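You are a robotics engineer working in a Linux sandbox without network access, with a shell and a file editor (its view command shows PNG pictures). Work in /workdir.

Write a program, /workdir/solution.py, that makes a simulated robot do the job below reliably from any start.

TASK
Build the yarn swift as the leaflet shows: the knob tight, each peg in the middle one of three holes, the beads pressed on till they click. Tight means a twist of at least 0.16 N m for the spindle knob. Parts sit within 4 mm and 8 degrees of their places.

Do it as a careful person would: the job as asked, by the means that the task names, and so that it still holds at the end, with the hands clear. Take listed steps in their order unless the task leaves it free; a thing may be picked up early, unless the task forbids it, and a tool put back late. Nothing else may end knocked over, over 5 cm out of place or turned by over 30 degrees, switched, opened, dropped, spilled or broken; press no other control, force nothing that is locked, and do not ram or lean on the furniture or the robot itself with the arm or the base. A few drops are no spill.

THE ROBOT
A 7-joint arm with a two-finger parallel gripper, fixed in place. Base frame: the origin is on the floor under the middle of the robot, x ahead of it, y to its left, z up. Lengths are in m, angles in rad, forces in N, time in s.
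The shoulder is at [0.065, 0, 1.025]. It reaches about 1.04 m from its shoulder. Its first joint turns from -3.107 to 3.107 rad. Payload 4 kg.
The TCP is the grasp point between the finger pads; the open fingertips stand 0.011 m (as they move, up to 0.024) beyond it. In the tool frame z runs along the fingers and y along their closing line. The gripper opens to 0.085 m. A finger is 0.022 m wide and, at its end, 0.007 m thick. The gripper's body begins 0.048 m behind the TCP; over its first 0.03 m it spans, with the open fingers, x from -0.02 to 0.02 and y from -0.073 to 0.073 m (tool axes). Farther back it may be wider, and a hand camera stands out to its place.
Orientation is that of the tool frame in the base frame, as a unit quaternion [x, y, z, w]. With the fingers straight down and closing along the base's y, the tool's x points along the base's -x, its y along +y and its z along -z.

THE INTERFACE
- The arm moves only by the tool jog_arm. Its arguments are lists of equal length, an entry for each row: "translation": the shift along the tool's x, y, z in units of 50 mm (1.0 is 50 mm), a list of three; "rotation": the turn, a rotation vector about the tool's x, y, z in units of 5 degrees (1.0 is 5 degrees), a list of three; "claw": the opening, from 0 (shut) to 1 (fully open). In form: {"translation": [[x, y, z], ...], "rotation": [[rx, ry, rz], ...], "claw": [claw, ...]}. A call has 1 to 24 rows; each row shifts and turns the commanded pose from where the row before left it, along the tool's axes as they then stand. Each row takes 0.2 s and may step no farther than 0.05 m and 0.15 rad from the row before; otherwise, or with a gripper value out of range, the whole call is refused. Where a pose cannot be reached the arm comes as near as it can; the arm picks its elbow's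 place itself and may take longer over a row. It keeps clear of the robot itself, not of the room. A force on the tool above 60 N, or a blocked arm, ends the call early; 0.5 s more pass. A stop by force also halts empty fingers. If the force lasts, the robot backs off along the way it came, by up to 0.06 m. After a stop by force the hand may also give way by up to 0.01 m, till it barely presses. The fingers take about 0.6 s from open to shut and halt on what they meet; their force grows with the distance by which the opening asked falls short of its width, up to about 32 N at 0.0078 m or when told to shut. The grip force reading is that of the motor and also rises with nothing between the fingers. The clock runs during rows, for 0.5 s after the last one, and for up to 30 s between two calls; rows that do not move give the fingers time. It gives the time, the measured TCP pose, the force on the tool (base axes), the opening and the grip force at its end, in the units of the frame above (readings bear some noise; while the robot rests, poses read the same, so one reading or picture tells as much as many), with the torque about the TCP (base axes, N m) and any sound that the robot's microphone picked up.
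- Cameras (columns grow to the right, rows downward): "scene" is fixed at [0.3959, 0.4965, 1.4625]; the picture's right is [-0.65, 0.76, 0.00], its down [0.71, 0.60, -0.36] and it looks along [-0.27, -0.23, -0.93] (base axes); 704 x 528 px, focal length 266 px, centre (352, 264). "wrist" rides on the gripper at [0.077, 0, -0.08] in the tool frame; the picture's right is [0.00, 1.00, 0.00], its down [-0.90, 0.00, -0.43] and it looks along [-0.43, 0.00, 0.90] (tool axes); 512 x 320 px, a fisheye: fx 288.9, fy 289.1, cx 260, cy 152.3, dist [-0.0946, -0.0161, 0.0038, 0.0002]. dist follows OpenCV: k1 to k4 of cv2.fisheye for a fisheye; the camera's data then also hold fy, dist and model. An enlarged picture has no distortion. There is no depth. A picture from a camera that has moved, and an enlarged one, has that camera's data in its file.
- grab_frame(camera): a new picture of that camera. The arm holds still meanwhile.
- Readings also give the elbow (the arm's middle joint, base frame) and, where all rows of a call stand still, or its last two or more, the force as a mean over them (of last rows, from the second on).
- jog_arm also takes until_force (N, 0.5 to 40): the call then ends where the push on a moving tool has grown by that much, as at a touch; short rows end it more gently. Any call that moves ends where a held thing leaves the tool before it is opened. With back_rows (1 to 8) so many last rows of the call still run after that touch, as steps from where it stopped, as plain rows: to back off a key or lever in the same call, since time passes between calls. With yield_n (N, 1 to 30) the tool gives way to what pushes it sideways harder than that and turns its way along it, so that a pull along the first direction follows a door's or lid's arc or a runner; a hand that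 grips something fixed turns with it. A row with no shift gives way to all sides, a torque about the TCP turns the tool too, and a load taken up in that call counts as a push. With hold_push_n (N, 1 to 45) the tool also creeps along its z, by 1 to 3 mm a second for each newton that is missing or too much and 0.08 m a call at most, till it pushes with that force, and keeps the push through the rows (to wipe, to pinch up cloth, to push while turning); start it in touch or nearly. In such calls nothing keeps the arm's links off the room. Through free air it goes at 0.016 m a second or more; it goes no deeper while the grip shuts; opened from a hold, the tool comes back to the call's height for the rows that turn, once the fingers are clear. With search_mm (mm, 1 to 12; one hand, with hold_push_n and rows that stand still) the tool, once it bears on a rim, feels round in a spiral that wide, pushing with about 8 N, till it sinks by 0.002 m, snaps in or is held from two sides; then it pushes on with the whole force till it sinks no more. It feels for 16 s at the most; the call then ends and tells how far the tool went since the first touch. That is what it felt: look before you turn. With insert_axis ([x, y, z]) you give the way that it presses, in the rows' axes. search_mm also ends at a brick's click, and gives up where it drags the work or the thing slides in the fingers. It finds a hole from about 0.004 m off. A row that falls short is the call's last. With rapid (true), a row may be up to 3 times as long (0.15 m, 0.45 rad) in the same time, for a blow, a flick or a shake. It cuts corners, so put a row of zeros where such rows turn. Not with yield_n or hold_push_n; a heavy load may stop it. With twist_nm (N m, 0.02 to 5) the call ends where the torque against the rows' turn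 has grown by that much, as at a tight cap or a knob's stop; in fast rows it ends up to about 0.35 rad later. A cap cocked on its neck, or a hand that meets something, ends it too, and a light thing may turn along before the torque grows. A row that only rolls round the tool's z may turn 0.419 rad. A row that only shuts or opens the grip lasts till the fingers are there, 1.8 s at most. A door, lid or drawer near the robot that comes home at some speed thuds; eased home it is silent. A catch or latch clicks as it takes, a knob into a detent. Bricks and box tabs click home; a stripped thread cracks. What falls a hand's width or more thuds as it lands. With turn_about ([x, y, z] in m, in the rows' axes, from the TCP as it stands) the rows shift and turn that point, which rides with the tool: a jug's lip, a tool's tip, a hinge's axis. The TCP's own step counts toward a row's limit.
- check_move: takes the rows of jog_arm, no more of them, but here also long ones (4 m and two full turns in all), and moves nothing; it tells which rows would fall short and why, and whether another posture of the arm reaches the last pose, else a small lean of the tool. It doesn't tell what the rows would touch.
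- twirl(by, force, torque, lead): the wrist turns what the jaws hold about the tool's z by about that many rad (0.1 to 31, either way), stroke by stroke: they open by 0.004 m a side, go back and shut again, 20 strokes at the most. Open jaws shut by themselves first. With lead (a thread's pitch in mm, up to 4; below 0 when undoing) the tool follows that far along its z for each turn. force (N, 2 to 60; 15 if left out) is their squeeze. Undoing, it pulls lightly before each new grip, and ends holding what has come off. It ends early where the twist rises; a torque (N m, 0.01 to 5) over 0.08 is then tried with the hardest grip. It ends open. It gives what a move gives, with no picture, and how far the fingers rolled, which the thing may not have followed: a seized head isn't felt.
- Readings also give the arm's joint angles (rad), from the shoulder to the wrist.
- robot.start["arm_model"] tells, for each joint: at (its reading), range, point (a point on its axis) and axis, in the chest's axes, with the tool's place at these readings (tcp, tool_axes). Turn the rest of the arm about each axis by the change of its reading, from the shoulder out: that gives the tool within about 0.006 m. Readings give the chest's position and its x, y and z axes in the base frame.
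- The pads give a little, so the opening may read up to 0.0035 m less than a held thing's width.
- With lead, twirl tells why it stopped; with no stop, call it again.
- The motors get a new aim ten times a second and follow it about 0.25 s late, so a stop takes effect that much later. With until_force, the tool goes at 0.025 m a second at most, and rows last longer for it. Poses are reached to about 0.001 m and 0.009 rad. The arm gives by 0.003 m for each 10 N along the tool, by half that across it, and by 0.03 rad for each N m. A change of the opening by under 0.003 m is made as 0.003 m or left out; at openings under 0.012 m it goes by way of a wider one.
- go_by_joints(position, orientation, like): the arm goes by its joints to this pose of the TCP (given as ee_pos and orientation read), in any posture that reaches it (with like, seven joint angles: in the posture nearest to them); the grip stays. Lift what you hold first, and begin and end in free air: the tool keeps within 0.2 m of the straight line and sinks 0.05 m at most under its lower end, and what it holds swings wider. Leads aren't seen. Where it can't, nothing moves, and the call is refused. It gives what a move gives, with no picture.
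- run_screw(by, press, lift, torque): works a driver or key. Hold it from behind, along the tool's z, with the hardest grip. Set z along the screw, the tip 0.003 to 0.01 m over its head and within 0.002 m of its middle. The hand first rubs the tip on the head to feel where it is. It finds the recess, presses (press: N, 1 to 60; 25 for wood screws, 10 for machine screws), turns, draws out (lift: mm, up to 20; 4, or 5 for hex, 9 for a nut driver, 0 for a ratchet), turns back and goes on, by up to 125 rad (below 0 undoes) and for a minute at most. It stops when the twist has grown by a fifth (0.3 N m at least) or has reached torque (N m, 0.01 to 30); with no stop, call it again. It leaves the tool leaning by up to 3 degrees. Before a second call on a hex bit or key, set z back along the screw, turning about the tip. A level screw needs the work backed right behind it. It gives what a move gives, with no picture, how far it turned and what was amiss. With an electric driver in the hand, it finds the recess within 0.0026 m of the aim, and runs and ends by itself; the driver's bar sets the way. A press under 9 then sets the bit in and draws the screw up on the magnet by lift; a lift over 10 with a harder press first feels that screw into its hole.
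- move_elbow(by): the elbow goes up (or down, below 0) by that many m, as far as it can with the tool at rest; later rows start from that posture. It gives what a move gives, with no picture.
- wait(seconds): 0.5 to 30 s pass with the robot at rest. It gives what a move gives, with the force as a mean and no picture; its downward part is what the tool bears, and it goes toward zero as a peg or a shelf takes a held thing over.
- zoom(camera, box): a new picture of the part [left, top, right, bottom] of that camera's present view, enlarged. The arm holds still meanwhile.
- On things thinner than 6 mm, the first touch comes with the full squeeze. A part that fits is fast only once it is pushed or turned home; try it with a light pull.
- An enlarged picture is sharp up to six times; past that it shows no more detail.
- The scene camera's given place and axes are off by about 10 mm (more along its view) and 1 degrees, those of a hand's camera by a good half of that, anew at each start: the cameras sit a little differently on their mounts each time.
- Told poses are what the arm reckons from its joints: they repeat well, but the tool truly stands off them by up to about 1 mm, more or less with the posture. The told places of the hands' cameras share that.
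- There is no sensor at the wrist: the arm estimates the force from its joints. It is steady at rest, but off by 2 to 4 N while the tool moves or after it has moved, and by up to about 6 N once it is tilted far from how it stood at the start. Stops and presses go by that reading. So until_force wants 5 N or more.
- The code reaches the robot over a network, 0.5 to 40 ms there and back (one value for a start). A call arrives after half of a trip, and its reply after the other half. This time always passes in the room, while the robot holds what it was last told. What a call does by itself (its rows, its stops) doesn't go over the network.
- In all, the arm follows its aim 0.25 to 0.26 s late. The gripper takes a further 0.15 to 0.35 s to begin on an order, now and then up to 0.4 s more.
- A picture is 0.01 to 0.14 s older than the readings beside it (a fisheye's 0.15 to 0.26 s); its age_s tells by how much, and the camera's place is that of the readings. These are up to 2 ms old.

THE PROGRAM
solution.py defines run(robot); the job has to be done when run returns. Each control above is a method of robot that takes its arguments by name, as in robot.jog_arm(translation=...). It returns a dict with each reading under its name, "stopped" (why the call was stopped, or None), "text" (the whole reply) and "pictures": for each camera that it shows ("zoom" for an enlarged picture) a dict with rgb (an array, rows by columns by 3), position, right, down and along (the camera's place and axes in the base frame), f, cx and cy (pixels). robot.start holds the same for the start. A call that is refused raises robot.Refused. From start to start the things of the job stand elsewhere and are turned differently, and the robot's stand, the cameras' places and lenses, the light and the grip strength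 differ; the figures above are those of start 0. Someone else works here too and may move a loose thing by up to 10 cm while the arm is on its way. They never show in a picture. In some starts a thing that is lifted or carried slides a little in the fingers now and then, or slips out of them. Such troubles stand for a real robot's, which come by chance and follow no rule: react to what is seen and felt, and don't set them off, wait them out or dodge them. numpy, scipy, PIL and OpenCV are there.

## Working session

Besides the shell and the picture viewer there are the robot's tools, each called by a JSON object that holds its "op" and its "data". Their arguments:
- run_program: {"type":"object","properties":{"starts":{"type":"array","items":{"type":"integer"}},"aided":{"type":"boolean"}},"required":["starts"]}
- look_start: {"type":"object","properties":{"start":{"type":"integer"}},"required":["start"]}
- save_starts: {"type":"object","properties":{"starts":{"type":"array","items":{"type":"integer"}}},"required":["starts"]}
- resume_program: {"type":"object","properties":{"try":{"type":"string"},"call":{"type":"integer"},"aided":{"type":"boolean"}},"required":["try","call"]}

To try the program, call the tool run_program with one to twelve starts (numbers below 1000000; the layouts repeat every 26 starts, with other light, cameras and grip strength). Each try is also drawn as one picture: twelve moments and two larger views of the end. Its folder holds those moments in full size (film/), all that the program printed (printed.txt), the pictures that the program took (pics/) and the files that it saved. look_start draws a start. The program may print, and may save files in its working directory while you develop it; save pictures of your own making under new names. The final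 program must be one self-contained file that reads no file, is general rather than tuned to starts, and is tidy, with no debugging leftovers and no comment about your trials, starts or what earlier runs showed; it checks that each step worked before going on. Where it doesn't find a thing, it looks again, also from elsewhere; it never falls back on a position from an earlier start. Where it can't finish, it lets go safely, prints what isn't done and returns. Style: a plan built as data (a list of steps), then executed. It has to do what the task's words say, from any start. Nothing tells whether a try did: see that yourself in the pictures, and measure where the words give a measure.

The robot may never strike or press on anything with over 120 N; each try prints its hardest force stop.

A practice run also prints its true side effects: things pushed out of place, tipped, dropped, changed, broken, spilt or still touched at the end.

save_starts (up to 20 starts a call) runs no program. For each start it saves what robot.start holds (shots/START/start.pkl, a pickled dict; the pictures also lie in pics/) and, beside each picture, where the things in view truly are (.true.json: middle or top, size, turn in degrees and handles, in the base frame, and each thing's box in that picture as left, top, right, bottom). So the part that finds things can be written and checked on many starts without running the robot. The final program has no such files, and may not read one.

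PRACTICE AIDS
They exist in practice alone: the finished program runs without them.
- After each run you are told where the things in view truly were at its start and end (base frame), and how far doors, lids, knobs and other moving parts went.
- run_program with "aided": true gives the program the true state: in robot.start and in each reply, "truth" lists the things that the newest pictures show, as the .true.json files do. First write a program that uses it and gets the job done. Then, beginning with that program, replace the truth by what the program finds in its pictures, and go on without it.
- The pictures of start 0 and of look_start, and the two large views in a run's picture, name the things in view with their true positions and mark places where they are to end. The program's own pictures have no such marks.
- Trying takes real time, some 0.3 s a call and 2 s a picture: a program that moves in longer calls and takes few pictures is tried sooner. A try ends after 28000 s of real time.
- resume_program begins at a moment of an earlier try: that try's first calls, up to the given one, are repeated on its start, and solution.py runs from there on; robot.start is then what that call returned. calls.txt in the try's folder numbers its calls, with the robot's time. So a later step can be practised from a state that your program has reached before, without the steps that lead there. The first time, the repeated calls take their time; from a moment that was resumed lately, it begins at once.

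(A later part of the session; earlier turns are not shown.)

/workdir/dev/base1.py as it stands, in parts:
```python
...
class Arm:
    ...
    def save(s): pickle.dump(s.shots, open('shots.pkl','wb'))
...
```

```bash
cd /workdir && cat dev/p5.py
```

```text
# ---------------------------------------------------------------- planning

CRUISE = TABLE + 0.135      # nothing loose stands this high
TABLETOP = Solid(Pose(TABLE * UP), np.array([2, 2, 0.022]))    # with whatever may lie flat on it
FINGER_PLAY = 0.011         # the fingers open this much wider than a part
PEG_RADIUS = 0.140          # the middle one of an arm's three holes
ARM_HEIGHT = 0.062
ANY_LEAN = (25, 35, 15, 50)
LYING_LEANS = (70, 62, 78, 90, -90, 110, -110, 125, -125)     # the later ones only serve to turn a part round
SURVEY = [(0.44, 25, by) for by in (-45, -15, 15, 45)] + [(0.62, 40, by) for by in (45, 15, -15, -45)]
SECOND_LOOKS = [(0.58, 30, by) for by in range(-48, 49, 16)] + [(0.74, 40, by) for by in range(36, -37, -12)]
CALIBRATION = [(0, 25, 0.28, (0, 0)), (0, 25, 0.15, (0, 0)), (0, 25, 0.17, (0.07, -0.02)),
               (0, 25, 0.17, (-0.07, -0.02)), (0, 42, 0.17, (0, 0)), (65, 20, 0.17, (0, 0)), (130, 8, 0.18, (0, 0)),
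               (0, 3, 0.17, (0, 0.02)), (-55, 20, 0.17, (0, 0)), (-110, 8, 0.18, (0, 0))]


def grip(kind, lean):
    """The tool's pose in the frame of a part that it holds with the fingers leaning this much from its axis."""
    axes = attitude(0, lean)
    inset = min(PAD_HALF_WIDTH, 0.002 / max(np.tan(lean), 1e-3))
    corner = np.array([kind.grip[0], 0, kind.grip[1]]) * MM - (inset, 0, 0)
    return Pose(corner - axes @ (-PAD_HALF_WIDTH, 0, fingertip(kind.width * MM)), axes)


def side_grips(thing):
    """The same for each way to take a toppled part; with a lean below 0, the camera is on the side of its foot."""
    kind = thing.kind
    for lean in np.array(LYING_LEANS) * DEG:
        axes = attitude(np.pi * (lean < 0), lean)
        aslant, _, steep = -UP @ thing.pose.R @ axes
        depth = (kind.width / 2 - 1.5) * MM - PAD_HALF_WIDTH * abs(aslant)
        if steep > 0.8:
            yield Pose((kind.grip[1] + 6) * MM * UP + (depth / steep - fingertip(kind.width * MM)) * axes[:, 2], axes)


def touch(kind, lean):
    """The tool's pose in the frame of a part on whose top the shut fingers rest with their lowest edge."""
    axes = attitude(0, lean)
    return Pose(kind.size[2] * MM * UP - axes @ (-PAD_HALF_WIDTH, 0, fingertip(0)), axes)


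def workable(hold):
    """Whether the camera looks down on a part that is stood upright in this hold."""
    return -45 * DEG < np.arctan2(hold.R[0, 2], -hold.R[2, 2]) < 85 * DEG


def spun(pose, period):
    """The poses that look like this one."""
    if pose.toppled:
        return [pose]
    period = period or 15 * DEG
    return [pose @ upright(np.zeros(3), by) for by in np.arange(round(2 * np.pi / period)) * period]


def awkwardness(tools, clearance):
    """A cost for working in these poses with this much room; infinite where it can't be done."""
    if clearance < 0.002 or twist(tools[0]) > 136 * DEG or any(overreach(tool) > 0 for tool in tools):
        return np.inf
    strained = least_strain(tools[0])
    if strained > 16:
        return np.inf
    return (twist(tools[0]) / (60 * DEG)) ** 2 + 0.4 * strained + (max(0.0, 0.014 - clearance) / 0.004) ** 2


@dataclass(frozen=True)
class Pick:
    cost: float
    part: Pose          # the part's pose, turned so that its y axis lies along the closing line
    tool: Pose
    way_out: np.ndarray


def plan_pick(thing, leans, solids, extra=lambda tool, hold: 0.0):
    """The handiest way to take a thing, or None. extra(tool, hold) adds to the cost."""
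    kind = thing.kind
    balls = hand_balls(kind.width * MM + FINGER_PLAY)
    solids = [s for s in solids if s.distance(thing.pose.p) < 0.35]
    carried = np.column_stack([Thing(kind, Pose(np.zeros(3))).surface(), np.zeros(len(thing.surface()))])
    above = [s for s in solids if s.pose.p[2] > max(thing.top[2], TABLE + 0.04)]
    picks = []
    for rank, tool in enumerate(side_grips(thing) if thing.pose.toppled else [grip(kind, by * DEG) for by in leans]):
        hold = tool.inverse()
        for part in spun(thing.pose, kind.period):
            tool = part @ hold.inverse()
            for way_out in [0.06 * UP] + [-0.09 * tool.R[:, 2]] * bool(yaw_and_lean(tool.R)[1] > 31 * DEG):
                shifts = [k * way_out for k in (0, 0.25, 0.5, 0.75, 1)] + [way_out + k * UP for k in (0.03, 0.06, 0.1)]
                tools = [tool + shift for shift in shifts]
                if np.isfinite(awkwardness(tools[:5], 1.0)):
                    clearance = min(room(solids, tools, balls).min(),
                                    room(above, [part + shift for shift in shifts], carried).min())
                    cost = 0.7 * rank + (way_out[2] != 0.06) + awkwardness(tools[:5], clearance) + extra(tool, hold)
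                    picks.append(Pick(cost, part, tool, way_out))
    return min((pick for pick in picks if np.isfinite(pick.cost)), key=lambda pick: pick.cost, default=None)


def plan_seat(kind, hold, seat, rise, solids, square=False, shun=()):
    """The handiest turn of a part that is lowered by rise into seat, and its cost; yaws to shun cost more.

    With square, the fingers had best close along or across the seat's x: aslant, they set the cross turning.
    """
    balls = hand_balls(kind.width * MM + FINGER_PLAY)
    solids = [s for s in solids if s.distance(seat.p) < 0.35]
    options = []
    for part in spun(seat, kind.period if kind is not KNOB else 0):
        tools = [(part + k * rise * UP) @ hold.inverse() for k in (0, 0.5, 1)]
        if np.isfinite(awkwardness(tools, 1.0)):
            aslant = square * np.sin(2 * (part.yaw - seat.yaw)) ** 2
            shunned = sum(abs(wrap(part.yaw - yaw)) < 7 * DEG for yaw in shun)
            options.append((awkwardness(tools, room(solids, tools, balls).min()) + 4 * aslant + 3 * shunned, part))
    return min(options, key=lambda option: option[0], default=(np.inf, None))


def plan_press(bead, solids):
    """The handiest pose in which the shut fingers' lowest edge rests on top of a bead that has this pose."""
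    options = []
    for lean in np.array([20, 30, 40]) * DEG:
        hold = touch(BEAD, lean).inverse()
        cost, seat = plan_seat(BEAD, hold, bead, 0.03, solids, square=True)
        options += [(cost + 3 * lean, seat @ hold.inverse())] if np.isfinite(cost) else []
    if not options:
        raise Trouble("the fingers can't get at the bead")
    return min(options, key=lambda option: option[0])[1]


def plan_drag(thing, spots, solids):
    """The shortest way to draw a flat thing into the open: the pose of the fingers on it and the shift, or None."""
    kind, balls = thing.kind, hand_balls(0)
    solids = [s for s in solids if s.distance(thing.pose.p) < 0.4]
    tools = [part @ touch(kind, lean * DEG) for part in spun(thing.pose, 0) for lean in (15, 30, 50)]
    for shift in sorted(spots[norm(spots - thing.spot) < 0.13] - thing.spot, key=norm):
        steps = np.linspace(0, 1, 9)[:, None] * shift
        gaps = distance_to(solids, thing.surface() + steps[:, None]).min(1)
        if gaps.min() < min(gaps[0], 0.003) or gaps[-1] < 0.015 or norm(shift) < 0.025:
            continue
        pick = plan_pick(Thing(kind, thing.pose + shift), kind.leans[:2], solids)

        def cost(tool):
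            way = [tool + step for step in (*steps, 0.03 * UP, 0.06 * UP, shift + 0.03 * UP, shift + 0.06 * UP)]
            return awkwardness(way, room(solids, way, balls).min())

        if pick and pick.cost < 5 and np.isfinite(cost(tool := min(tools, key=cost))):
            return tool, shift
    return None


def swift_at(cross):
    """The things of a finished swift whose pale arm has this yaw."""
    ends = [cross.p + PEG_RADIUS * heading(cross.yaw + k * np.pi / 2) for k in range(4)]
    return ([Thing(BASE, cross)]
            + [Thing(DARK_ARM, upright(cross.p + ARM_HEIGHT * UP, cross.yaw + by)) for by in (0, np.pi / 2)]
            + [Thing(kind, Pose(end + z * UP)) for end in ends
               for kind, z in ((PEG, 0.068), (DISC, 0.084), (BEAD, 0.16))])


def plan_swift(scene):
    """Where the swift is to stand and how its cross is to lie: within reach and clear of what stays."""
    base, small = scene.of(BASE)[0], scene.loose(BEARING, WASHER, COLLAR, KNOB, DISC, BEAD)
    lasting = scene.solids(base, *small)
    tall = scene.solids(base, *small, *scene.loose(*ARMS))
    shifts = [np.zeros(3)] + [far * heading(k * np.pi / 8) for far in (0.015, 0.03, 0.043, 0.07) for k in range(16)]
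    options = []
    for shift in shifts:
        spot = base.pose.p + shift
        rim = spot + 0.076 * heading(np.arange(24) * np.pi / 12) + 0.004 * UP
        if shift.any() and distance_to(lasting, rim).min() < 0.006:
            continue
        cost = 3 * shift.any() + 30 * norm(shift) + 20 * (norm(shift) > 0.05)
        cost += sum(norm(thing.pose.p - spot) < 0.105 for thing in small) * shift.any()
        cost += 3000 * overreach(upright(spot + 0.112 * UP) @ grip(KNOB, 0))
        for yaw in bearing(spot) - np.arange(0, 90, 5) * DEG:
            cross = upright(spot, yaw)
            clearance = distance_to(tall, np.vstack([arm.surface() for arm in swift_at(cross)[1:3]])).min()
            beside = np.abs(cross.into(np.array([thing.pose.p for thing in small]))[:, :2])
            covered = ((beside.min(1) < 0.055) & (beside.max(1) < 0.24)).sum()
            options.append((cost + covered + (max(0.0, 0.04 - clearance) / 0.008) ** 2
                            + 3 * (wrap(yaw - bearing(spot) + np.pi / 4)) ** 2, cross))
    return min(options, key=lambda option: option[0])[1]


def plan_turn(cross, angle, solids):
    """The handiest grip on an end of the cross for turning it by this angle."""
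    balls = hand_balls(CROSS.width * MM + FINGER_PLAY)

    def cost(tool):
        tools = [about(cross.p, k * angle) @ tool + rise * UP for k in (0, 0.5, 1) for rise in (0, 0.03, 0.06)]
        return awkwardness(tools, room(solids, tools, balls).min())

    arms = spun(cross + ARM_HEIGHT * UP, CROSS.period)
    tool = min((arm @ grip(CROSS, lean * DEG) for arm in arms for lean in (25, 40)), key=cost)
    if not np.isfinite(cost(tool)):
        raise Trouble("the fingers can't get at the cross")
    return tool


def plan_spot(scene, thing, solids):
    """The nearest free spot on the table where a thing is easy to take again."""
    half = max(thing.kind.size) / 2 * MM
    spots = scene.spots()
    spots = spots[(radius(spots) > 0.42) & (radius(spots) < (0.62 if thing.pose.toppled else 0.68))]
    gaps = np.minimum(distance_to(solids, spots + 0.006 * UP), distance_to(solids, spots + 0.076 * UP) - 0.03)
    costs = norm(spots - thing.spot) + 20 * np.maximum(0, half + 0.04 - gaps)
    if not len(spots) or gaps[costs.argmin()] < half + 0.012:
        raise Trouble("there is no free place on the table")
    return spots[costs.argmin()]


def plan_put(scene, hold, later):
    """The pose in which to put the held thing down, clear of the solids that come later, or None.

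    An arm goes back to where it lay; a part that lay on its side is turned so that it can be stood up next time.
    """
    thing, solids = scene.held, scene.solids()
    kind = thing.kind
    spot = thing.spot if kind in ARMS else plan_spot(scene, thing, solids + later)
    if not thing.pose.toppled:
        return plan_seat(kind, hold, upright(spot, thing.pose.yaw), 0.035, solids)[1]
    options = []
    for way in heading(np.arange(24) * np.pi / 12):
        cost, seat = plan_seat(kind, hold, lying(kind, spot, way), 0.035, solids)
        pick = seat and plan_pick(Thing(kind, seat), (), solids, lambda tool, hold: 100 * (not workable(hold)))
        options += [(cost + 2 * pick.cost, seat)] if pick else []
    return min(options, key=lambda option: option[0], default=(np.inf, None))[1]


def plan_route(hand, goal, balls, solids):
    """A clear way for the tool: straight there if that is short, else up, round the shoulder and down."""
    start = hand.pose
    ends = room(solids, [start, goal], balls)
    lowest = [(tool.out(balls[:, :3])[:, 2] - balls[:, 3]).min() for tool in (start, goal)]
    if min(lowest) > CRUISE or norm(flat(goal.p - start.p)) < 0.08:
        path = swing(start, goal, hand.angles)
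        if room(solids, path, balls).min() > np.clip(ends.min() - 0.002, 0.004, 0.015):
            return path
    level = max(tool.p[2] + max(0.0, CRUISE - low) for tool, low in zip((start, goal), lowest))
    routes = []
    for farthest in (1.0, 0.68, 0.58, 0.48):
        for z in level + np.arange(5) * 0.03:
            a, b = (within_reach(Pose(at_height(tool.p, z), tool.R), farthest) for tool in (start, goal))
            rise, fall = (highest_above(tool, z) for tool in (start, goal))
            legs = (straight(start, rise, 0.015) + straight(rise, a), swing(a, b, hand.angles),
                    straight(b, fall) + straight(fall, goal, 0.015))
            needs = (np.clip(ends[0] - 0.002, -0.01, 0.005), 0.02, np.clip(ends[1] - 0.002, -0.01, 0.005))
            spare = min(room(solids, leg, balls).min() - need for leg, need in zip(legs, needs))
            routes.append((spare, sum(legs, [])))
            if spare > 0:
                return routes[-1][1]
    spare, route = max(routes, key=lambda option: option[0])
    if spare < -0.006:
        raise Trouble("there is no clear way")
    return route


def plan_postures(angles, route):
    """The smoothest and least strained postures along a route, from these joint angles on."""
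    costs, paths = np.zeros(1), angles[None, None]
    for tool in route:
        options = postures(tool)
        totals = costs + 4 * ((options[:, None] - paths[:, -1]) ** 2).sum(-1)
        costs = totals.min(1) + strain(options) * (3 if tool is route[-1] else 0.3)
        paths = np.concatenate([paths[totals.argmin(1)], options[:, None]], 1)
    return paths[costs.argmin(), 1:]


def plan_hop(hand, route, slack):
    """How many poses of a route one move by the joints can cover within their slack, and its last posture."""
    path = plan_postures(hand.angles, route)
    corners = np.array([(0, 0, 0), (0.08, 0, -0.1), (0, 0.07, 0), (0, -0.07, 0)])
    marks = np.array([tool.out(corners) for tool in (hand.pose, *route)])
    for count in range(len(route), 0, -1):
        angles = np.linspace(hand.angles, path[count - 1], 2 * count + 1)
        _, end, axes = links(angles)
        misses = end[:, None] + (corners + WRIST_TO_TCP * UP) @ axes.transpose(0, 2, 1)
        misses -= (marks[np.arange(2 * count + 1) // 2] + marks[np.arange(1, 2 * count + 2) // 2]) / 2
        misses -= np.linspace(misses[0], misses[-1], len(misses))
        if (np.all(norm(misses[1:]).max(1) < np.repeat(slack[:count], 2)) and np.ptp(angles, axis=0).max() < 1.5
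                and strain(angles).max() < strain(np.vstack([hand.angles, path[:count]])).max() + 5):
            return count, path[count - 1]
    return 0, None
```

{"op": "run_program", "data": {"starts": [19,20,21,22,23,24,25]}}

```text
start 19: the program ran to its end; ended at 1752 s after 1096 calls; force stops 0; side effects: none; picture: runs/061_start19/film.png
truly, at the start (base frame, m): swift base middle [0.48, 0.534, 0.794], turned 139.0 degrees; ball bearing middle [0.517, 0.235, 0.745], turned 1.0 degrees; thrust washer middle [0.599, 0.418, 0.744], turned 35.0 degrees; brass collar middle [0.356, 0.453, 0.746], turned -131.0 degrees; pale arm middle [0.303, 0.376, 0.751], turned -44.0 degrees; dark arm middle [0.239, 0.353, 0.751], turned -43.0 degrees; yarn peg middle [0.549, 0.077, 0.795], turned 172.0 degrees; yarn rest disc middle [-0.007, 0.742, 0.745], turned -107.0 degrees; yarn peg middle [0.556, 0.126, 0.795], turned 172.0 degrees; yarn rest disc middle [-0.085, 0.664, 0.745], turned 174.0 degrees; yarn peg middle [0.599, 0.07, 0.795], turned 172.0 degrees; yarn rest disc middle [-0.005, 0.575, 0.745], turned 87.0 degrees; yarn peg middle [0.606, 0.119, 0.795], turned 172.0 degrees; yarn rest disc middle [0.353, 0.621, 0.745], turned 35.0 degrees; spindle knob middle [0.509, 0.375, 0.749], turned 31.0 degrees; peg bead middle [0.298, 0.557, 0.75], turned -48.0 degrees
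truly, at the end (base frame, m): swift base middle [0.482, 0.531, 0.794], turned 135.0 degrees; thrust washer middle [0.483, 0.531, 0.797], turned 44.0 degrees; brass collar middle [0.482, 0.531, 0.83], turned -110.0 degrees; pale arm middle [0.482, 0.531, 0.813], turned -174.0 degrees; dark arm middle [0.482, 0.531, 0.813], turned -84.0 degrees; yarn peg middle [0.621, 0.545, 0.857], turned -110.0 degrees; yarn rest disc middle [0.467, 0.669, 0.829], turned -117.0 degrees; yarn peg middle [0.467, 0.67, 0.857], turned -93.0 degrees; yarn rest disc middle [0.343, 0.517, 0.829], turned 170.0 degrees; yarn peg middle [0.343, 0.517, 0.857], turned -107.0 degrees; yarn rest disc middle [0.621, 0.544, 0.829], turned 93.0 degrees; yarn peg middle [0.497, 0.392, 0.857], turned -107.0 degrees; yarn rest disc middle [0.497, 0.393, 0.829], turned 42.0 degrees; spindle knob middle [0.482, 0.531, 0.846], turned 71.0 degrees; peg bead middle [0.621, 0.545, 0.909], turned -101.0 degrees; peg bead middle [0.343, 0.517, 0.909], turned 38.0 degrees
dark arm across it, notch down: the part slipped out of the fingers
dark arm across it, notch down: the hand met something on its way
dark arm across it, notch down: the dark arm doesn't go on
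dark arm across it, notch down: the dark arm doesn't go on
dark arm across it, notch down: the dark arm doesn't go on
disc 4 over its peg: the fingers couldn't get at the yarn rest disc
The yarn swift is built.

start 20: the program ran to its end; ended at 1336 s after 902 calls; force stops 0; side effects: none; picture: runs/061_start20/film.png
truly, at the start (base frame, m): swift base middle [0.479, 0.419, 0.794], turned -105.0 degrees; ball bearing middle [0.807, 0.045, 0.745], turned 63.0 degrees; thrust washer middle [0.74, 0.254, 0.744], turned 163.0 degrees; brass collar middle [0.636, 0.32, 0.746], turned 55.0 degrees; pale arm middle [0.315, 0.366, 0.751], turned -43.0 degrees; dark arm middle [0.327, 0.228, 0.751], turned -50.0 degrees; yarn peg middle [0.549, 0.046, 0.795], turned 119.0 degrees; yarn rest disc middle [0.109, 0.466, 0.745], turned 170.0 degrees; yarn peg middle [0.592, 0.07, 0.795], turned 119.0 degrees; yarn rest disc middle [0.006, 0.659, 0.745], turned 132.0 degrees; yarn peg middle [0.573, 0.002, 0.795], turned 119.0 degrees; yarn rest disc middle [0.357, 0.565, 0.745], turned 27.0 degrees; yarn peg middle [0.616, 0.026, 0.795], turned 119.0 degrees; yarn rest disc middle [0.123, 0.581, 0.745], turned -106.0 degrees; spindle knob middle [0.602, 0.214, 0.749], turned 53.0 degrees; peg bead middle [0.285, 0.489, 0.75], turned 79.0 degrees
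truly, at the end (base frame, m): swift base middle [0.479, 0.419, 0.794], turned -105.0 degrees; brass collar middle [0.479, 0.419, 0.83], turned 81.0 degrees; pale arm middle [0.479, 0.419, 0.813], turned -179.0 degrees; dark arm middle [0.479, 0.419, 0.813], turned 91.0 degrees; yarn peg middle [0.619, 0.421, 0.857], turned 119.0 degrees; yarn rest disc middle [0.619, 0.421, 0.829], turned 95.0 degrees; yarn peg middle [0.339, 0.418, 0.857], turned -150.0 degrees; yarn rest disc middle [0.48, 0.28, 0.829], turned 46.0 degrees; yarn peg middle [0.477, 0.559, 0.857], turned -151.0 degrees; yarn rest disc middle [0.34, 0.418, 0.829], turned 57.0 degrees; yarn peg middle [0.481, 0.28, 0.857], turned 119.0 degrees; yarn rest disc middle [0.476, 0.558, 0.829], turned -91.0 degrees; spindle knob middle [0.479, 0.419, 0.846], turned 64.0 degrees; peg bead middle [0.481, 0.28, 0.909], turned 95.0 degrees; peg bead middle [0.619, 0.421, 0.909], turned -158.0 degrees; peg bead middle [0.339, 0.418, 0.909], turned 101.0 degrees
ball bearing on the spindle: the ball bearing doesn't go on
The yarn swift is built.

start 21: the program ran to its end; ended at 1462 s after 980 calls; force stops 0; side effects: none; picture: runs/061_start21/film.png
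truly, at the start (base frame, m): swift base middle [0.502, 0.456, 0.794], turned -48.0 degrees; ball bearing middle [0.769, 0.257, 0.745], turned 62.0 degrees; thrust washer middle [0.672, 0.301, 0.744], turned -162.0 degrees; brass collar middle [0.712, 0.151, 0.746], turned -135.0 degrees; pale arm middle [0.379, 0.373, 0.751], turned -47.0 degrees; dark arm middle [0.3, 0.313, 0.751], turned 137.0 degrees; yarn peg middle [0.56, 0.182, 0.795], turned 122.0 degrees; yarn rest disc middle [0.483, 0.646, 0.745], turned -57.0 degrees; yarn peg middle [0.602, 0.209, 0.795], turned 122.0 degrees; yarn rest disc middle [0.184, 0.786, 0.745], turned 113.0 degrees; yarn peg middle [0.587, 0.14, 0.795], turned 122.0 degrees; yarn rest disc middle [0.408, 0.549, 0.745], turned 144.0 degrees; yarn peg middle [0.629, 0.166, 0.795], turned 122.0 degrees; yarn rest disc middle [0.28, 0.697, 0.745], turned 78.0 degrees; spindle knob middle [0.608, 0.535, 0.749], turned -91.0 degrees; peg bead middle [0.363, 0.616, 0.75], turned 23.0 degrees
truly, at the end (base frame, m): swift base middle [0.503, 0.457, 0.794], turned -48.0 degrees; brass collar middle [0.503, 0.457, 0.83], turned -105.0 degrees; pale arm middle [0.503, 0.457, 0.813], turned 165.0 degrees; dark arm middle [0.503, 0.457, 0.813], turned 75.0 degrees; yarn peg middle [0.638, 0.421, 0.857], turned -163.0 degrees; yarn rest disc middle [0.467, 0.322, 0.829], turned 2.0 degrees; yarn peg middle [0.368, 0.493, 0.857], turned -163.0 degrees; yarn rest disc middle [0.368, 0.493, 0.829], turned 113.0 degrees; yarn peg middle [0.539, 0.592, 0.857], turned -178.0 degrees; yarn rest disc middle [0.637, 0.421, 0.829], turned 175.0 degrees; yarn peg middle [0.467, 0.322, 0.857], turned -178.0 degrees; yarn rest disc middle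 [0.538, 0.592, 0.829], turned 92.0 degrees; spindle knob middle [0.503, 0.457, 0.846], turned -116.0 degrees; peg bead middle [0.368, 0.493, 0.909], turned 38.0 degrees; peg bead middle [0.539, 0.592, 0.909], turned -91.0 degrees; peg bead middle [0.638, 0.421, 0.909], turned -45.0 degrees
The yarn swift is built.

start 22: the program ran to its end; ended at 1527 s after 1037 calls; force stops 0; side effects: none; picture: runs/061_start22/film.png
truly, at the start (base frame, m): swift base middle [0.431, 0.603, 0.794], turned 42.0 degrees; ball bearing middle [0.541, 0.122, 0.745], turned -45.0 degrees; thrust washer middle [0.686, 0.209, 0.744], turned -54.0 degrees; brass collar middle [0.507, 0.401, 0.746], turned -35.0 degrees; pale arm middle [0.274, 0.449, 0.751], turned -43.0 degrees; dark arm middle [0.162, 0.44, 0.751], turned -46.0 degrees; yarn peg middle [0.454, 0.252, 0.795], turned 100.0 degrees; yarn rest disc middle [0.093, 0.714, 0.745], turned 122.0 degrees; yarn peg middle [0.503, 0.261, 0.795], turned 100.0 degrees; yarn rest disc middle [-0.028, 0.682, 0.745], turned -155.0 degrees; yarn peg middle [0.463, 0.203, 0.795], turned 100.0 degrees; yarn rest disc middle [0.254, 0.832, 0.745], turned 118.0 degrees; yarn peg middle [0.512, 0.212, 0.795], turned 100.0 degrees; yarn rest disc middle [0.267, 0.567, 0.745], turned 31.0 degrees; spindle knob middle [0.58, 0.47, 0.749], turned 113.0 degrees; peg bead middle [0.222, 0.621, 0.75], turned -90.0 degrees
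truly, at the end (base frame, m): swift base middle [0.341, 0.622, 0.794], turned 38.0 degrees; thrust washer middle [0.341, 0.622, 0.797], turned -3.0 degrees; brass collar middle [0.341, 0.622, 0.83], turned -4.0 degrees; pale arm middle [0.341, 0.622, 0.813], turned -174.0 degrees; dark arm middle [0.341, 0.622, 0.813], turned -84.0 degrees; yarn peg middle [0.326, 0.761, 0.857], turned 171.0 degrees; yarn rest disc middle [0.326, 0.761, 0.829], turned 142.0 degrees; yarn peg middle [0.357, 0.483, 0.857], turned 161.0 degrees; yarn rest disc middle [0.202, 0.607, 0.829], turned -162.0 degrees; yarn peg middle [0.48, 0.636, 0.857], turned 166.0 degrees; yarn rest disc middle [0.357, 0.484, 0.829], turned 169.0 degrees; yarn peg middle [0.202, 0.607, 0.857], turned 169.0 degrees; yarn rest disc middle [0.481, 0.636, 0.829], turned 22.0 degrees; spindle knob middle [0.341, 0.622, 0.846], turned 120.0 degrees; peg bead middle [0.357, 0.483, 0.909], turned -56.0 degrees; peg bead middle [0.48, 0.636, 0.909], turned 114.0 degrees
make room round the base: the base isn't where it was
pale arm, notch up: the part slipped out of the fingers
The yarn swift is built.

start 23: the program ran to its end; ended at 1398 s after 923 calls; force stops 0; side effects: none; picture: runs/061_start23/film.png
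truly, at the start (base frame, m): swift base middle [0.384, 0.444, 0.794], turned -45.0 degrees; ball bearing middle [0.555, 0.351, 0.745], turned 88.0 degrees; thrust washer middle [0.505, 0.245, 0.744], turned -175.0 degrees; brass collar middle [0.674, 0.293, 0.746], turned -114.0 degrees; pale arm middle [0.264, 0.392, 0.751], turned -47.0 degrees; dark arm middle [0.271, 0.28, 0.751], turned -42.0 degrees; yarn peg middle [0.624, 0.104, 0.795], turned 106.0 degrees; yarn rest disc middle [0.257, 0.578, 0.745], turned 118.0 degrees; yarn peg middle [0.673, 0.117, 0.795], turned 106.0 degrees; yarn rest disc middle [0.051, 0.492, 0.745], turned 102.0 degrees; yarn peg middle [0.638, 0.055, 0.795], turned 106.0 degrees; yarn rest disc middle [0.093, 0.596, 0.745], turned -83.0 degrees; yarn peg middle [0.686, 0.069, 0.795], turned 106.0 degrees; yarn rest disc middle [-0.012, 0.593, 0.745], turned 46.0 degrees; spindle knob middle [0.562, 0.168, 0.749], turned 122.0 degrees; peg bead middle [0.333, 0.613, 0.75], turned -78.0 degrees
truly, at the end (base frame, m): swift base middle [0.384, 0.443, 0.794], turned -45.0 degrees; brass collar middle [0.384, 0.444, 0.83], turned -105.0 degrees; pale arm middle [0.384, 0.444, 0.813], turned 174.0 degrees; dark arm middle [0.384, 0.444, 0.813], turned -95.0 degrees; yarn peg middle [0.523, 0.43, 0.857], turned -159.0 degrees; yarn rest disc middle [0.372, 0.305, 0.829], turned 157.0 degrees; yarn peg middle [0.245, 0.458, 0.857], turned -157.0 degrees; yarn rest disc middle [0.523, 0.43, 0.829], turned 99.0 degrees; yarn peg middle [0.398, 0.583, 0.857], turned -171.0 degrees; yarn rest disc middle [0.245, 0.459, 0.829], turned -67.0 degrees; yarn peg middle [0.371, 0.305, 0.857], turned -171.0 degrees; yarn rest disc middle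 [0.397, 0.583, 0.829], turned 25.0 degrees; spindle knob middle [0.384, 0.443, 0.846], turned 145.0 degrees; peg bead middle [0.371, 0.305, 0.909], turned -29.0 degrees; peg bead middle [0.523, 0.429, 0.909], turned 161.0 degrees; peg bead middle [0.398, 0.583, 0.909], turned -119.0 degrees
disc 2 over its peg: the fingers missed the yarn rest disc
disc 2 over its peg: the yarn rest disc has been moved
The yarn swift is built.

start 24: the program ran to its end; ended at 1361 s after 905 calls; force stops 0; side effects: none; picture: runs/061_start24/film.png
truly, at the start (base frame, m): swift base middle [0.41, 0.454, 0.794], turned 69.0 degrees; ball bearing middle [0.679, 0.218, 0.745], turned 99.0 degrees; thrust washer middle [0.56, 0.026, 0.744], turned 141.0 degrees; brass collar middle [0.539, 0.323, 0.746], turned 132.0 degrees; pale arm middle [0.332, 0.332, 0.751], turned -42.0 degrees; dark arm middle [0.247, 0.319, 0.751], turned -42.0 degrees; yarn peg middle [0.472, 0.127, 0.795], turned 133.0 degrees; yarn rest disc middle [0.195, 0.583, 0.745], turned 74.0 degrees; yarn peg middle [0.508, 0.161, 0.795], turned 133.0 degrees; yarn rest disc middle [0.042, 0.532, 0.745], turned -143.0 degrees; yarn peg middle [0.506, 0.09, 0.795], turned 133.0 degrees; yarn rest disc middle [0.029, 0.729, 0.745], turned -15.0 degrees; yarn peg middle [0.543, 0.124, 0.795], turned 133.0 degrees; yarn rest disc middle [0.222, 0.757, 0.745], turned -26.0 degrees; spindle knob middle [0.597, 0.289, 0.749], turned 169.0 degrees; peg bead middle [0.276, 0.539, 0.75], turned -92.0 degrees
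truly, at the end (base frame, m): swift base middle [0.41, 0.454, 0.794], turned 69.0 degrees; brass collar middle [0.41, 0.455, 0.83], turned 146.0 degrees; pale arm middle [0.41, 0.455, 0.813], turned 178.0 degrees; dark arm middle [0.41, 0.455, 0.813], turned -92.0 degrees; yarn peg middle [0.55, 0.449, 0.857], turned -154.0 degrees; yarn rest disc middle [0.416, 0.595, 0.829], turned 87.0 degrees; yarn peg middle [0.416, 0.594, 0.857], turned -153.0 degrees; yarn rest disc middle [0.549, 0.449, 0.829], turned 125.0 degrees; yarn peg middle [0.271, 0.461, 0.857], turned -138.0 degrees; yarn rest disc middle [0.405, 0.315, 0.829], turned -107.0 degrees; yarn peg middle [0.404, 0.315, 0.857], turned 116.0 degrees; yarn rest disc middle [0.27, 0.461, 0.829], turned -17.0 degrees; spindle knob middle [0.41, 0.454, 0.846], turned -175.0 degrees; peg bead middle [0.404, 0.315, 0.909], turned -64.0 degrees; peg bead middle [0.271, 0.461, 0.909], turned -163.0 degrees; peg bead middle [0.55, 0.449, 0.909], turned -31.0 degrees
ball bearing on the spindle: the ball bearing doesn't go on
The yarn swift is built.

start 25: the program ran to its end; ended at 1416 s after 969 calls; force stops 0; side effects: none; picture: runs/061_start25/film.png
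truly, at the start (base frame, m): swift base middle [0.399, 0.592, 0.794], turned 77.0 degrees; ball bearing middle [0.574, 0.417, 0.745], turned -68.0 degrees; thrust washer middle [0.535, 0.232, 0.744], turned -35.0 degrees; brass collar middle [0.474, 0.365, 0.746], turned 178.0 degrees; pale arm middle [0.271, 0.416, 0.751], turned -44.0 degrees; dark arm middle [0.249, 0.326, 0.751], turned -45.0 degrees; yarn peg middle [0.609, 0.148, 0.795], turned 151.0 degrees; yarn rest disc middle [0.088, 0.511, 0.745], turned 38.0 degrees; yarn peg middle [0.633, 0.191, 0.795], turned 151.0 degrees; yarn rest disc middle [0.002, 0.637, 0.745], turned 33.0 degrees; yarn peg middle [0.653, 0.123, 0.795], turned 151.0 degrees; yarn rest disc middle [0.303, 0.753, 0.745], turned 35.0 degrees; yarn peg middle [0.677, 0.167, 0.795], turned 151.0 degrees; yarn rest disc middle [0.076, 0.693, 0.745], turned 33.0 degrees; spindle knob middle [0.507, 0.473, 0.749], turned 108.0 degrees; peg bead middle [0.227, 0.623, 0.75], turned -143.0 degrees
truly, at the end (base frame, m): swift base middle [0.399, 0.591, 0.794], turned 77.0 degrees; thrust washer middle [0.399, 0.591, 0.797], turned 12.0 degrees; brass collar middle [0.399, 0.592, 0.83], turned 165.0 degrees; pale arm middle [0.399, 0.591, 0.813], turned -179.0 degrees; dark arm middle [0.399, 0.591, 0.813], turned -89.0 degrees; yarn peg middle [0.538, 0.594, 0.857], turned -134.0 degrees; yarn rest disc middle [0.538, 0.594, 0.829], turned 53.0 degrees; yarn peg middle [0.397, 0.731, 0.857], turned -134.0 degrees; yarn rest disc middle [0.397, 0.732, 0.829], turned 34.0 degrees; yarn peg middle [0.259, 0.589, 0.857], turned -133.0 degrees; yarn rest disc middle [0.4, 0.453, 0.829], turned 67.0 degrees; yarn peg middle [0.401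, 0.452, 0.857], turned -133.0 degrees; yarn rest disc middle [0.259, 0.59, 0.829], turned 34.0 degrees; spindle knob middle [0.399, 0.591, 0.846], turned 116.0 degrees; peg bead middle [0.538, 0.594, 0.909], turned -128.0 degrees; peg bead middle [0.401, 0.452, 0.909], turned 85.0 degrees
ball bearing on the spindle: the ball bearing doesn't go on
The yarn swift is built.
```

View /workdir/runs/061_start19/film.png

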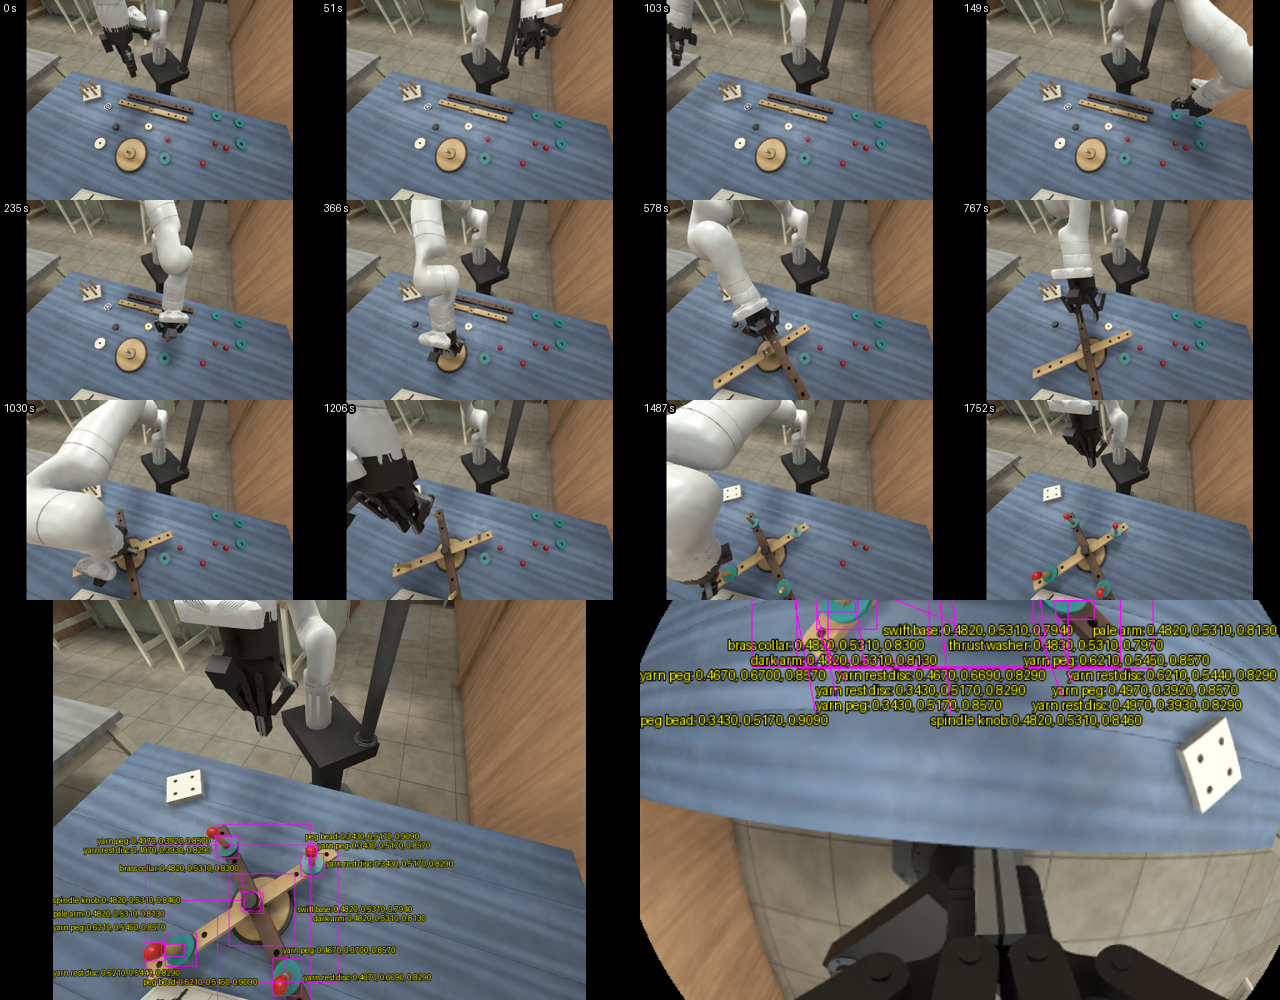

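```bash
cd /workdir && ls runs/061_start19 runs/061_start19/film; ls runs/061_start19/pics | wc -l; head -5 runs/061_start19/calls.txt
```

```text
runs/061_start19:
calls.txt
film
film.png
pics
printed.txt
solution.py

runs/061_start19/film:
00_0s.png
01_51s.png
02_103s.png
03_149s.png
04_235s.png
05_366s.png
06_578s.png
07_767s.png
08_1030s.png
09_1206s.png
10_1487s.png
11_1752s.png
508
1 4.1 s go_by_joints
2 8.8 s go_by_joints
3 10.8 s go_by_joints
4 11.8 s wait
5 11.8 s grab_frame
```

```bash
cd /workdir && awk '$2>455 && $2<800' runs/061_start19/calls.txt | awk '{printf "%s:%s:%s ", $1,$2,$4; if (NF>4) {for(i=5;i<=NF;i++) printf "%s ", $i}}' | fold -w 200; echo; ls runs/061_start19/pics | grep png | sed -n 70,140p | tr '\n' ' '; cat dev/mont.py
```

```text
364:457.6:go_by_joints 365:460.9:go_by_joints 366:462.4:jog_arm 367:463.5:wait 368:463.5:grab_frame 369:464.5:wait 370:464.6:zoom 371:470.8:go_by_joints 372:473.3:go_by_joints 373:474.3:wait 374:474.3
:grab_frame 375:475.7:jog_arm 376:477.6:go_by_joints 377:478.6:wait 378:478.6:zoom 379:481.4:jog_arm 380:484.1:jog_arm 381:485.4:jog_arm 382:487.1:jog_arm 383:488.9:go_by_joints 384:492.0:go_by_joints
 385:492.8:go_by_joints 386:493.8:wait 387:493.8:grab_frame 388:494.9:wait 389:494.9:zoom 390:496.4:jog_arm 391:497.8:jog_arm 392:502.4:jog_arm 393:503.8:jog_arm 394:520.9:jog_arm 395:522.4:jog_arm 39
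6:540.1:jog_arm 397:541.4:jog_arm 398:548.9:jog_arm 399:550.3:jog_arm 400:567.9:jog_arm 401:569.3:jog_arm 402:574.6:jog_arm 403:575.8:go_by_joints 404:576.8:wait 405:576.8:grab_frame 406:577.9:wait 40
7:577.9:grab_frame 408:578.9:go_by_joints 409:579.9:wait 410:579.9:grab_frame 411:581.0:wait 412:581.0:zoom 413:582.7:jog_arm 414:584.1:jog_arm 415:588.7:jog_arm 416:590.1:jog_arm 417:607.3:jog_arm 41
8:608.6:jog_arm 419:625.7:jog_arm 420:627.1:jog_arm 421:633.8:jog_arm 422:635.2:jog_arm 423:641.8:jog_arm 424:643.2:jog_arm 425:648.3:jog_arm 426:649.7:go_by_joints 427:650.7:wait 428:650.7:grab_frame
 429:652.7:wait 430:652.7:grab_frame 431:654.4:go_by_joints 432:655.5:wait 433:655.5:grab_frame 434:656.5:wait 435:656.5:zoom 436:658.1:jog_arm 437:659.4:jog_arm 438:660.5:jog_arm 439:661.6:jog_arm 44
0:665.3:jog_arm 441:667.5:jog_arm 442:668.9:jog_arm 443:686.0:jog_arm 444:687.4:jog_arm 445:705.5:jog_arm 446:707.0:jog_arm 447:715.0:jog_arm 448:716.4:jog_arm 449:727.3:jog_arm 450:728.7:jog_arm 451:
734.0:jog_arm 452:735.2:jog_arm 453:736.5:go_by_joints 454:737.9:go_by_joints 455:738.9:wait 456:738.9:grab_frame 457:740.0:wait 458:740.0:grab_frame 459:741.0:wait 460:741.0:zoom 461:742.5:jog_arm 46
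2:743.9:jog_arm 463:748.7:jog_arm 464:750.0:jog_arm 465:754.6:jog_arm 466:755.4:jog_arm 467:756.5:jog_arm 468:758.8:jog_arm 469:759.8:wait 470:759.8:grab_frame 471:760.9:wait 472:760.9:zoom 473:762.9:
go_by_joints 474:766.5:go_by_joints 475:769.9:go_by_joints 476:771.2:go_by_joints 477:771.9:go_by_joints 478:773.5:jog_arm 479:774.5:wait 480:774.5:grab_frame 481:776.2:jog_arm 482:778.8:go_by_joints 
483:779.9:go_by_joints 484:780.9:wait 485:780.9:zoom 486:782.6:jog_arm 487:785.4:jog_arm 488:787.0:jog_arm 489:788.7:jog_arm 490:790.9:go_by_joints 491:793.5:go_by_joints 492:794.3:go_by_joints 493:79
5.3:wait 494:795.3:zoom 495:796.9:jog_arm 496:798.3:jog_arm 497:799.4:jog_arm 
1139_zoom.png 113_zoom.png 1142_zoom.png 1144_zoom.png 1146_zoom.png 1148_zoom.png 1150_zoom.png 1152_zoom.png 1157_wrist.png 1159_zoom.png 117_wrist.png 119_zoom.png 121_zoom.png 123_zoom.png 125_zoom.png 128_zoom.png 133_zoom.png 138_zoom.png 141_zoom.png 147_zoom.png 153_zoom.png 161_zoom.png 165_zoom.png 170_zoom.png 174_zoom.png 178_zoom.png 186_wrist.png 188_zoom.png 190_zoom.png 192_zoom.png 194_zoom.png 196_zoom.png 199_zoom.png 202_wrist.png 204_zoom.png 206_zoom.png 208_zoom.png 210_zoom.png 214_wrist.png 216_zoom.png 218_zoom.png 221_wrist.png 223_zoom.png 225_zoom.png 229_wrist.png 232_wrist.png 234_zoom.png 237_wrist.png 239_zoom.png 241_zoom.png 244_zoom.png 247_wrist.png 249_zoom.png 252_wrist.png 257_zoom.png 272_wrist.png 277_zoom.png 296_wrist.png 301_zoom.png 311_zoom.png 321_zoom.png 327_wrist.png 331_zoom.png 341_zoom.png 350_zoom.png 357_wrist.png 362_zoom.png 374_zoom.png 383_wrist.png 385_zoom.png 393_wrist.png import sys
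from PIL import Image
def mont(files, out, cols=3, size=None):
    ims=[Image.open(f).convert('RGB') if isinstance(f,str) else Image.fromarray(f) for f in files]
    if size: ims=[im.resize((size,int(im.height*size/im.width)),Image.LANCZOS) for im in ims]
    w=max(i.width for i in ims); h=max(i.height for i in ims)
    W=Image.new('RGB',(w*cols,h*((len(ims)+cols-1)//cols)))
    for k,im in enumerate(ims): W.paste(im,((k%cols)*w,(k//cols)*h))
    W.save(out)
if __name__=='__main__':
    mont(sys.argv[4:], sys.argv[1], int(sys.argv[2]), int(sys.argv[3]) or None)
```

```bash
cd /workdir/runs/061_start19/pics && ls | grep png | sort -n | awk -F_ '$1>355 && $1<520' | tr '\n' ' '; F=$(ls | grep png | sort -n | awk -F_ '$1>360 && $1<500' | head -30); python3 - $F <<'E'
import sys
from PIL import Image, ImageDraw
fs=sys.argv[1:]
W=Image.new('RGB',(6*300,5*230))
for k,f in enumerate(fs):
    im=Image.open(f).convert('RGB'); im.thumbnail((300,230)); ImageDraw.Draw(im).text((3,3),f,fill=(0,255,0)); W.paste(im,((k%6)*300,(k//6)*230))
W.save('/tmp/m.png')
E
```

```text
357_wrist.png 362_zoom.png 374_zoom.png 383_wrist.png 385_zoom.png 393_wrist.png 397_zoom.png 410_wrist.png 412_zoom.png 416_wrist.png 420_zoom.png 430_wrist.png 432_zoom.png 450_wrist.png 453_wrist.png 456_wrist.png 458_zoom.png 476_wrist.png 478_wrist.png 481_wrist.png 483_zoom.png 506_wrist.png 508_wrist.png 510_zoom.png 
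```

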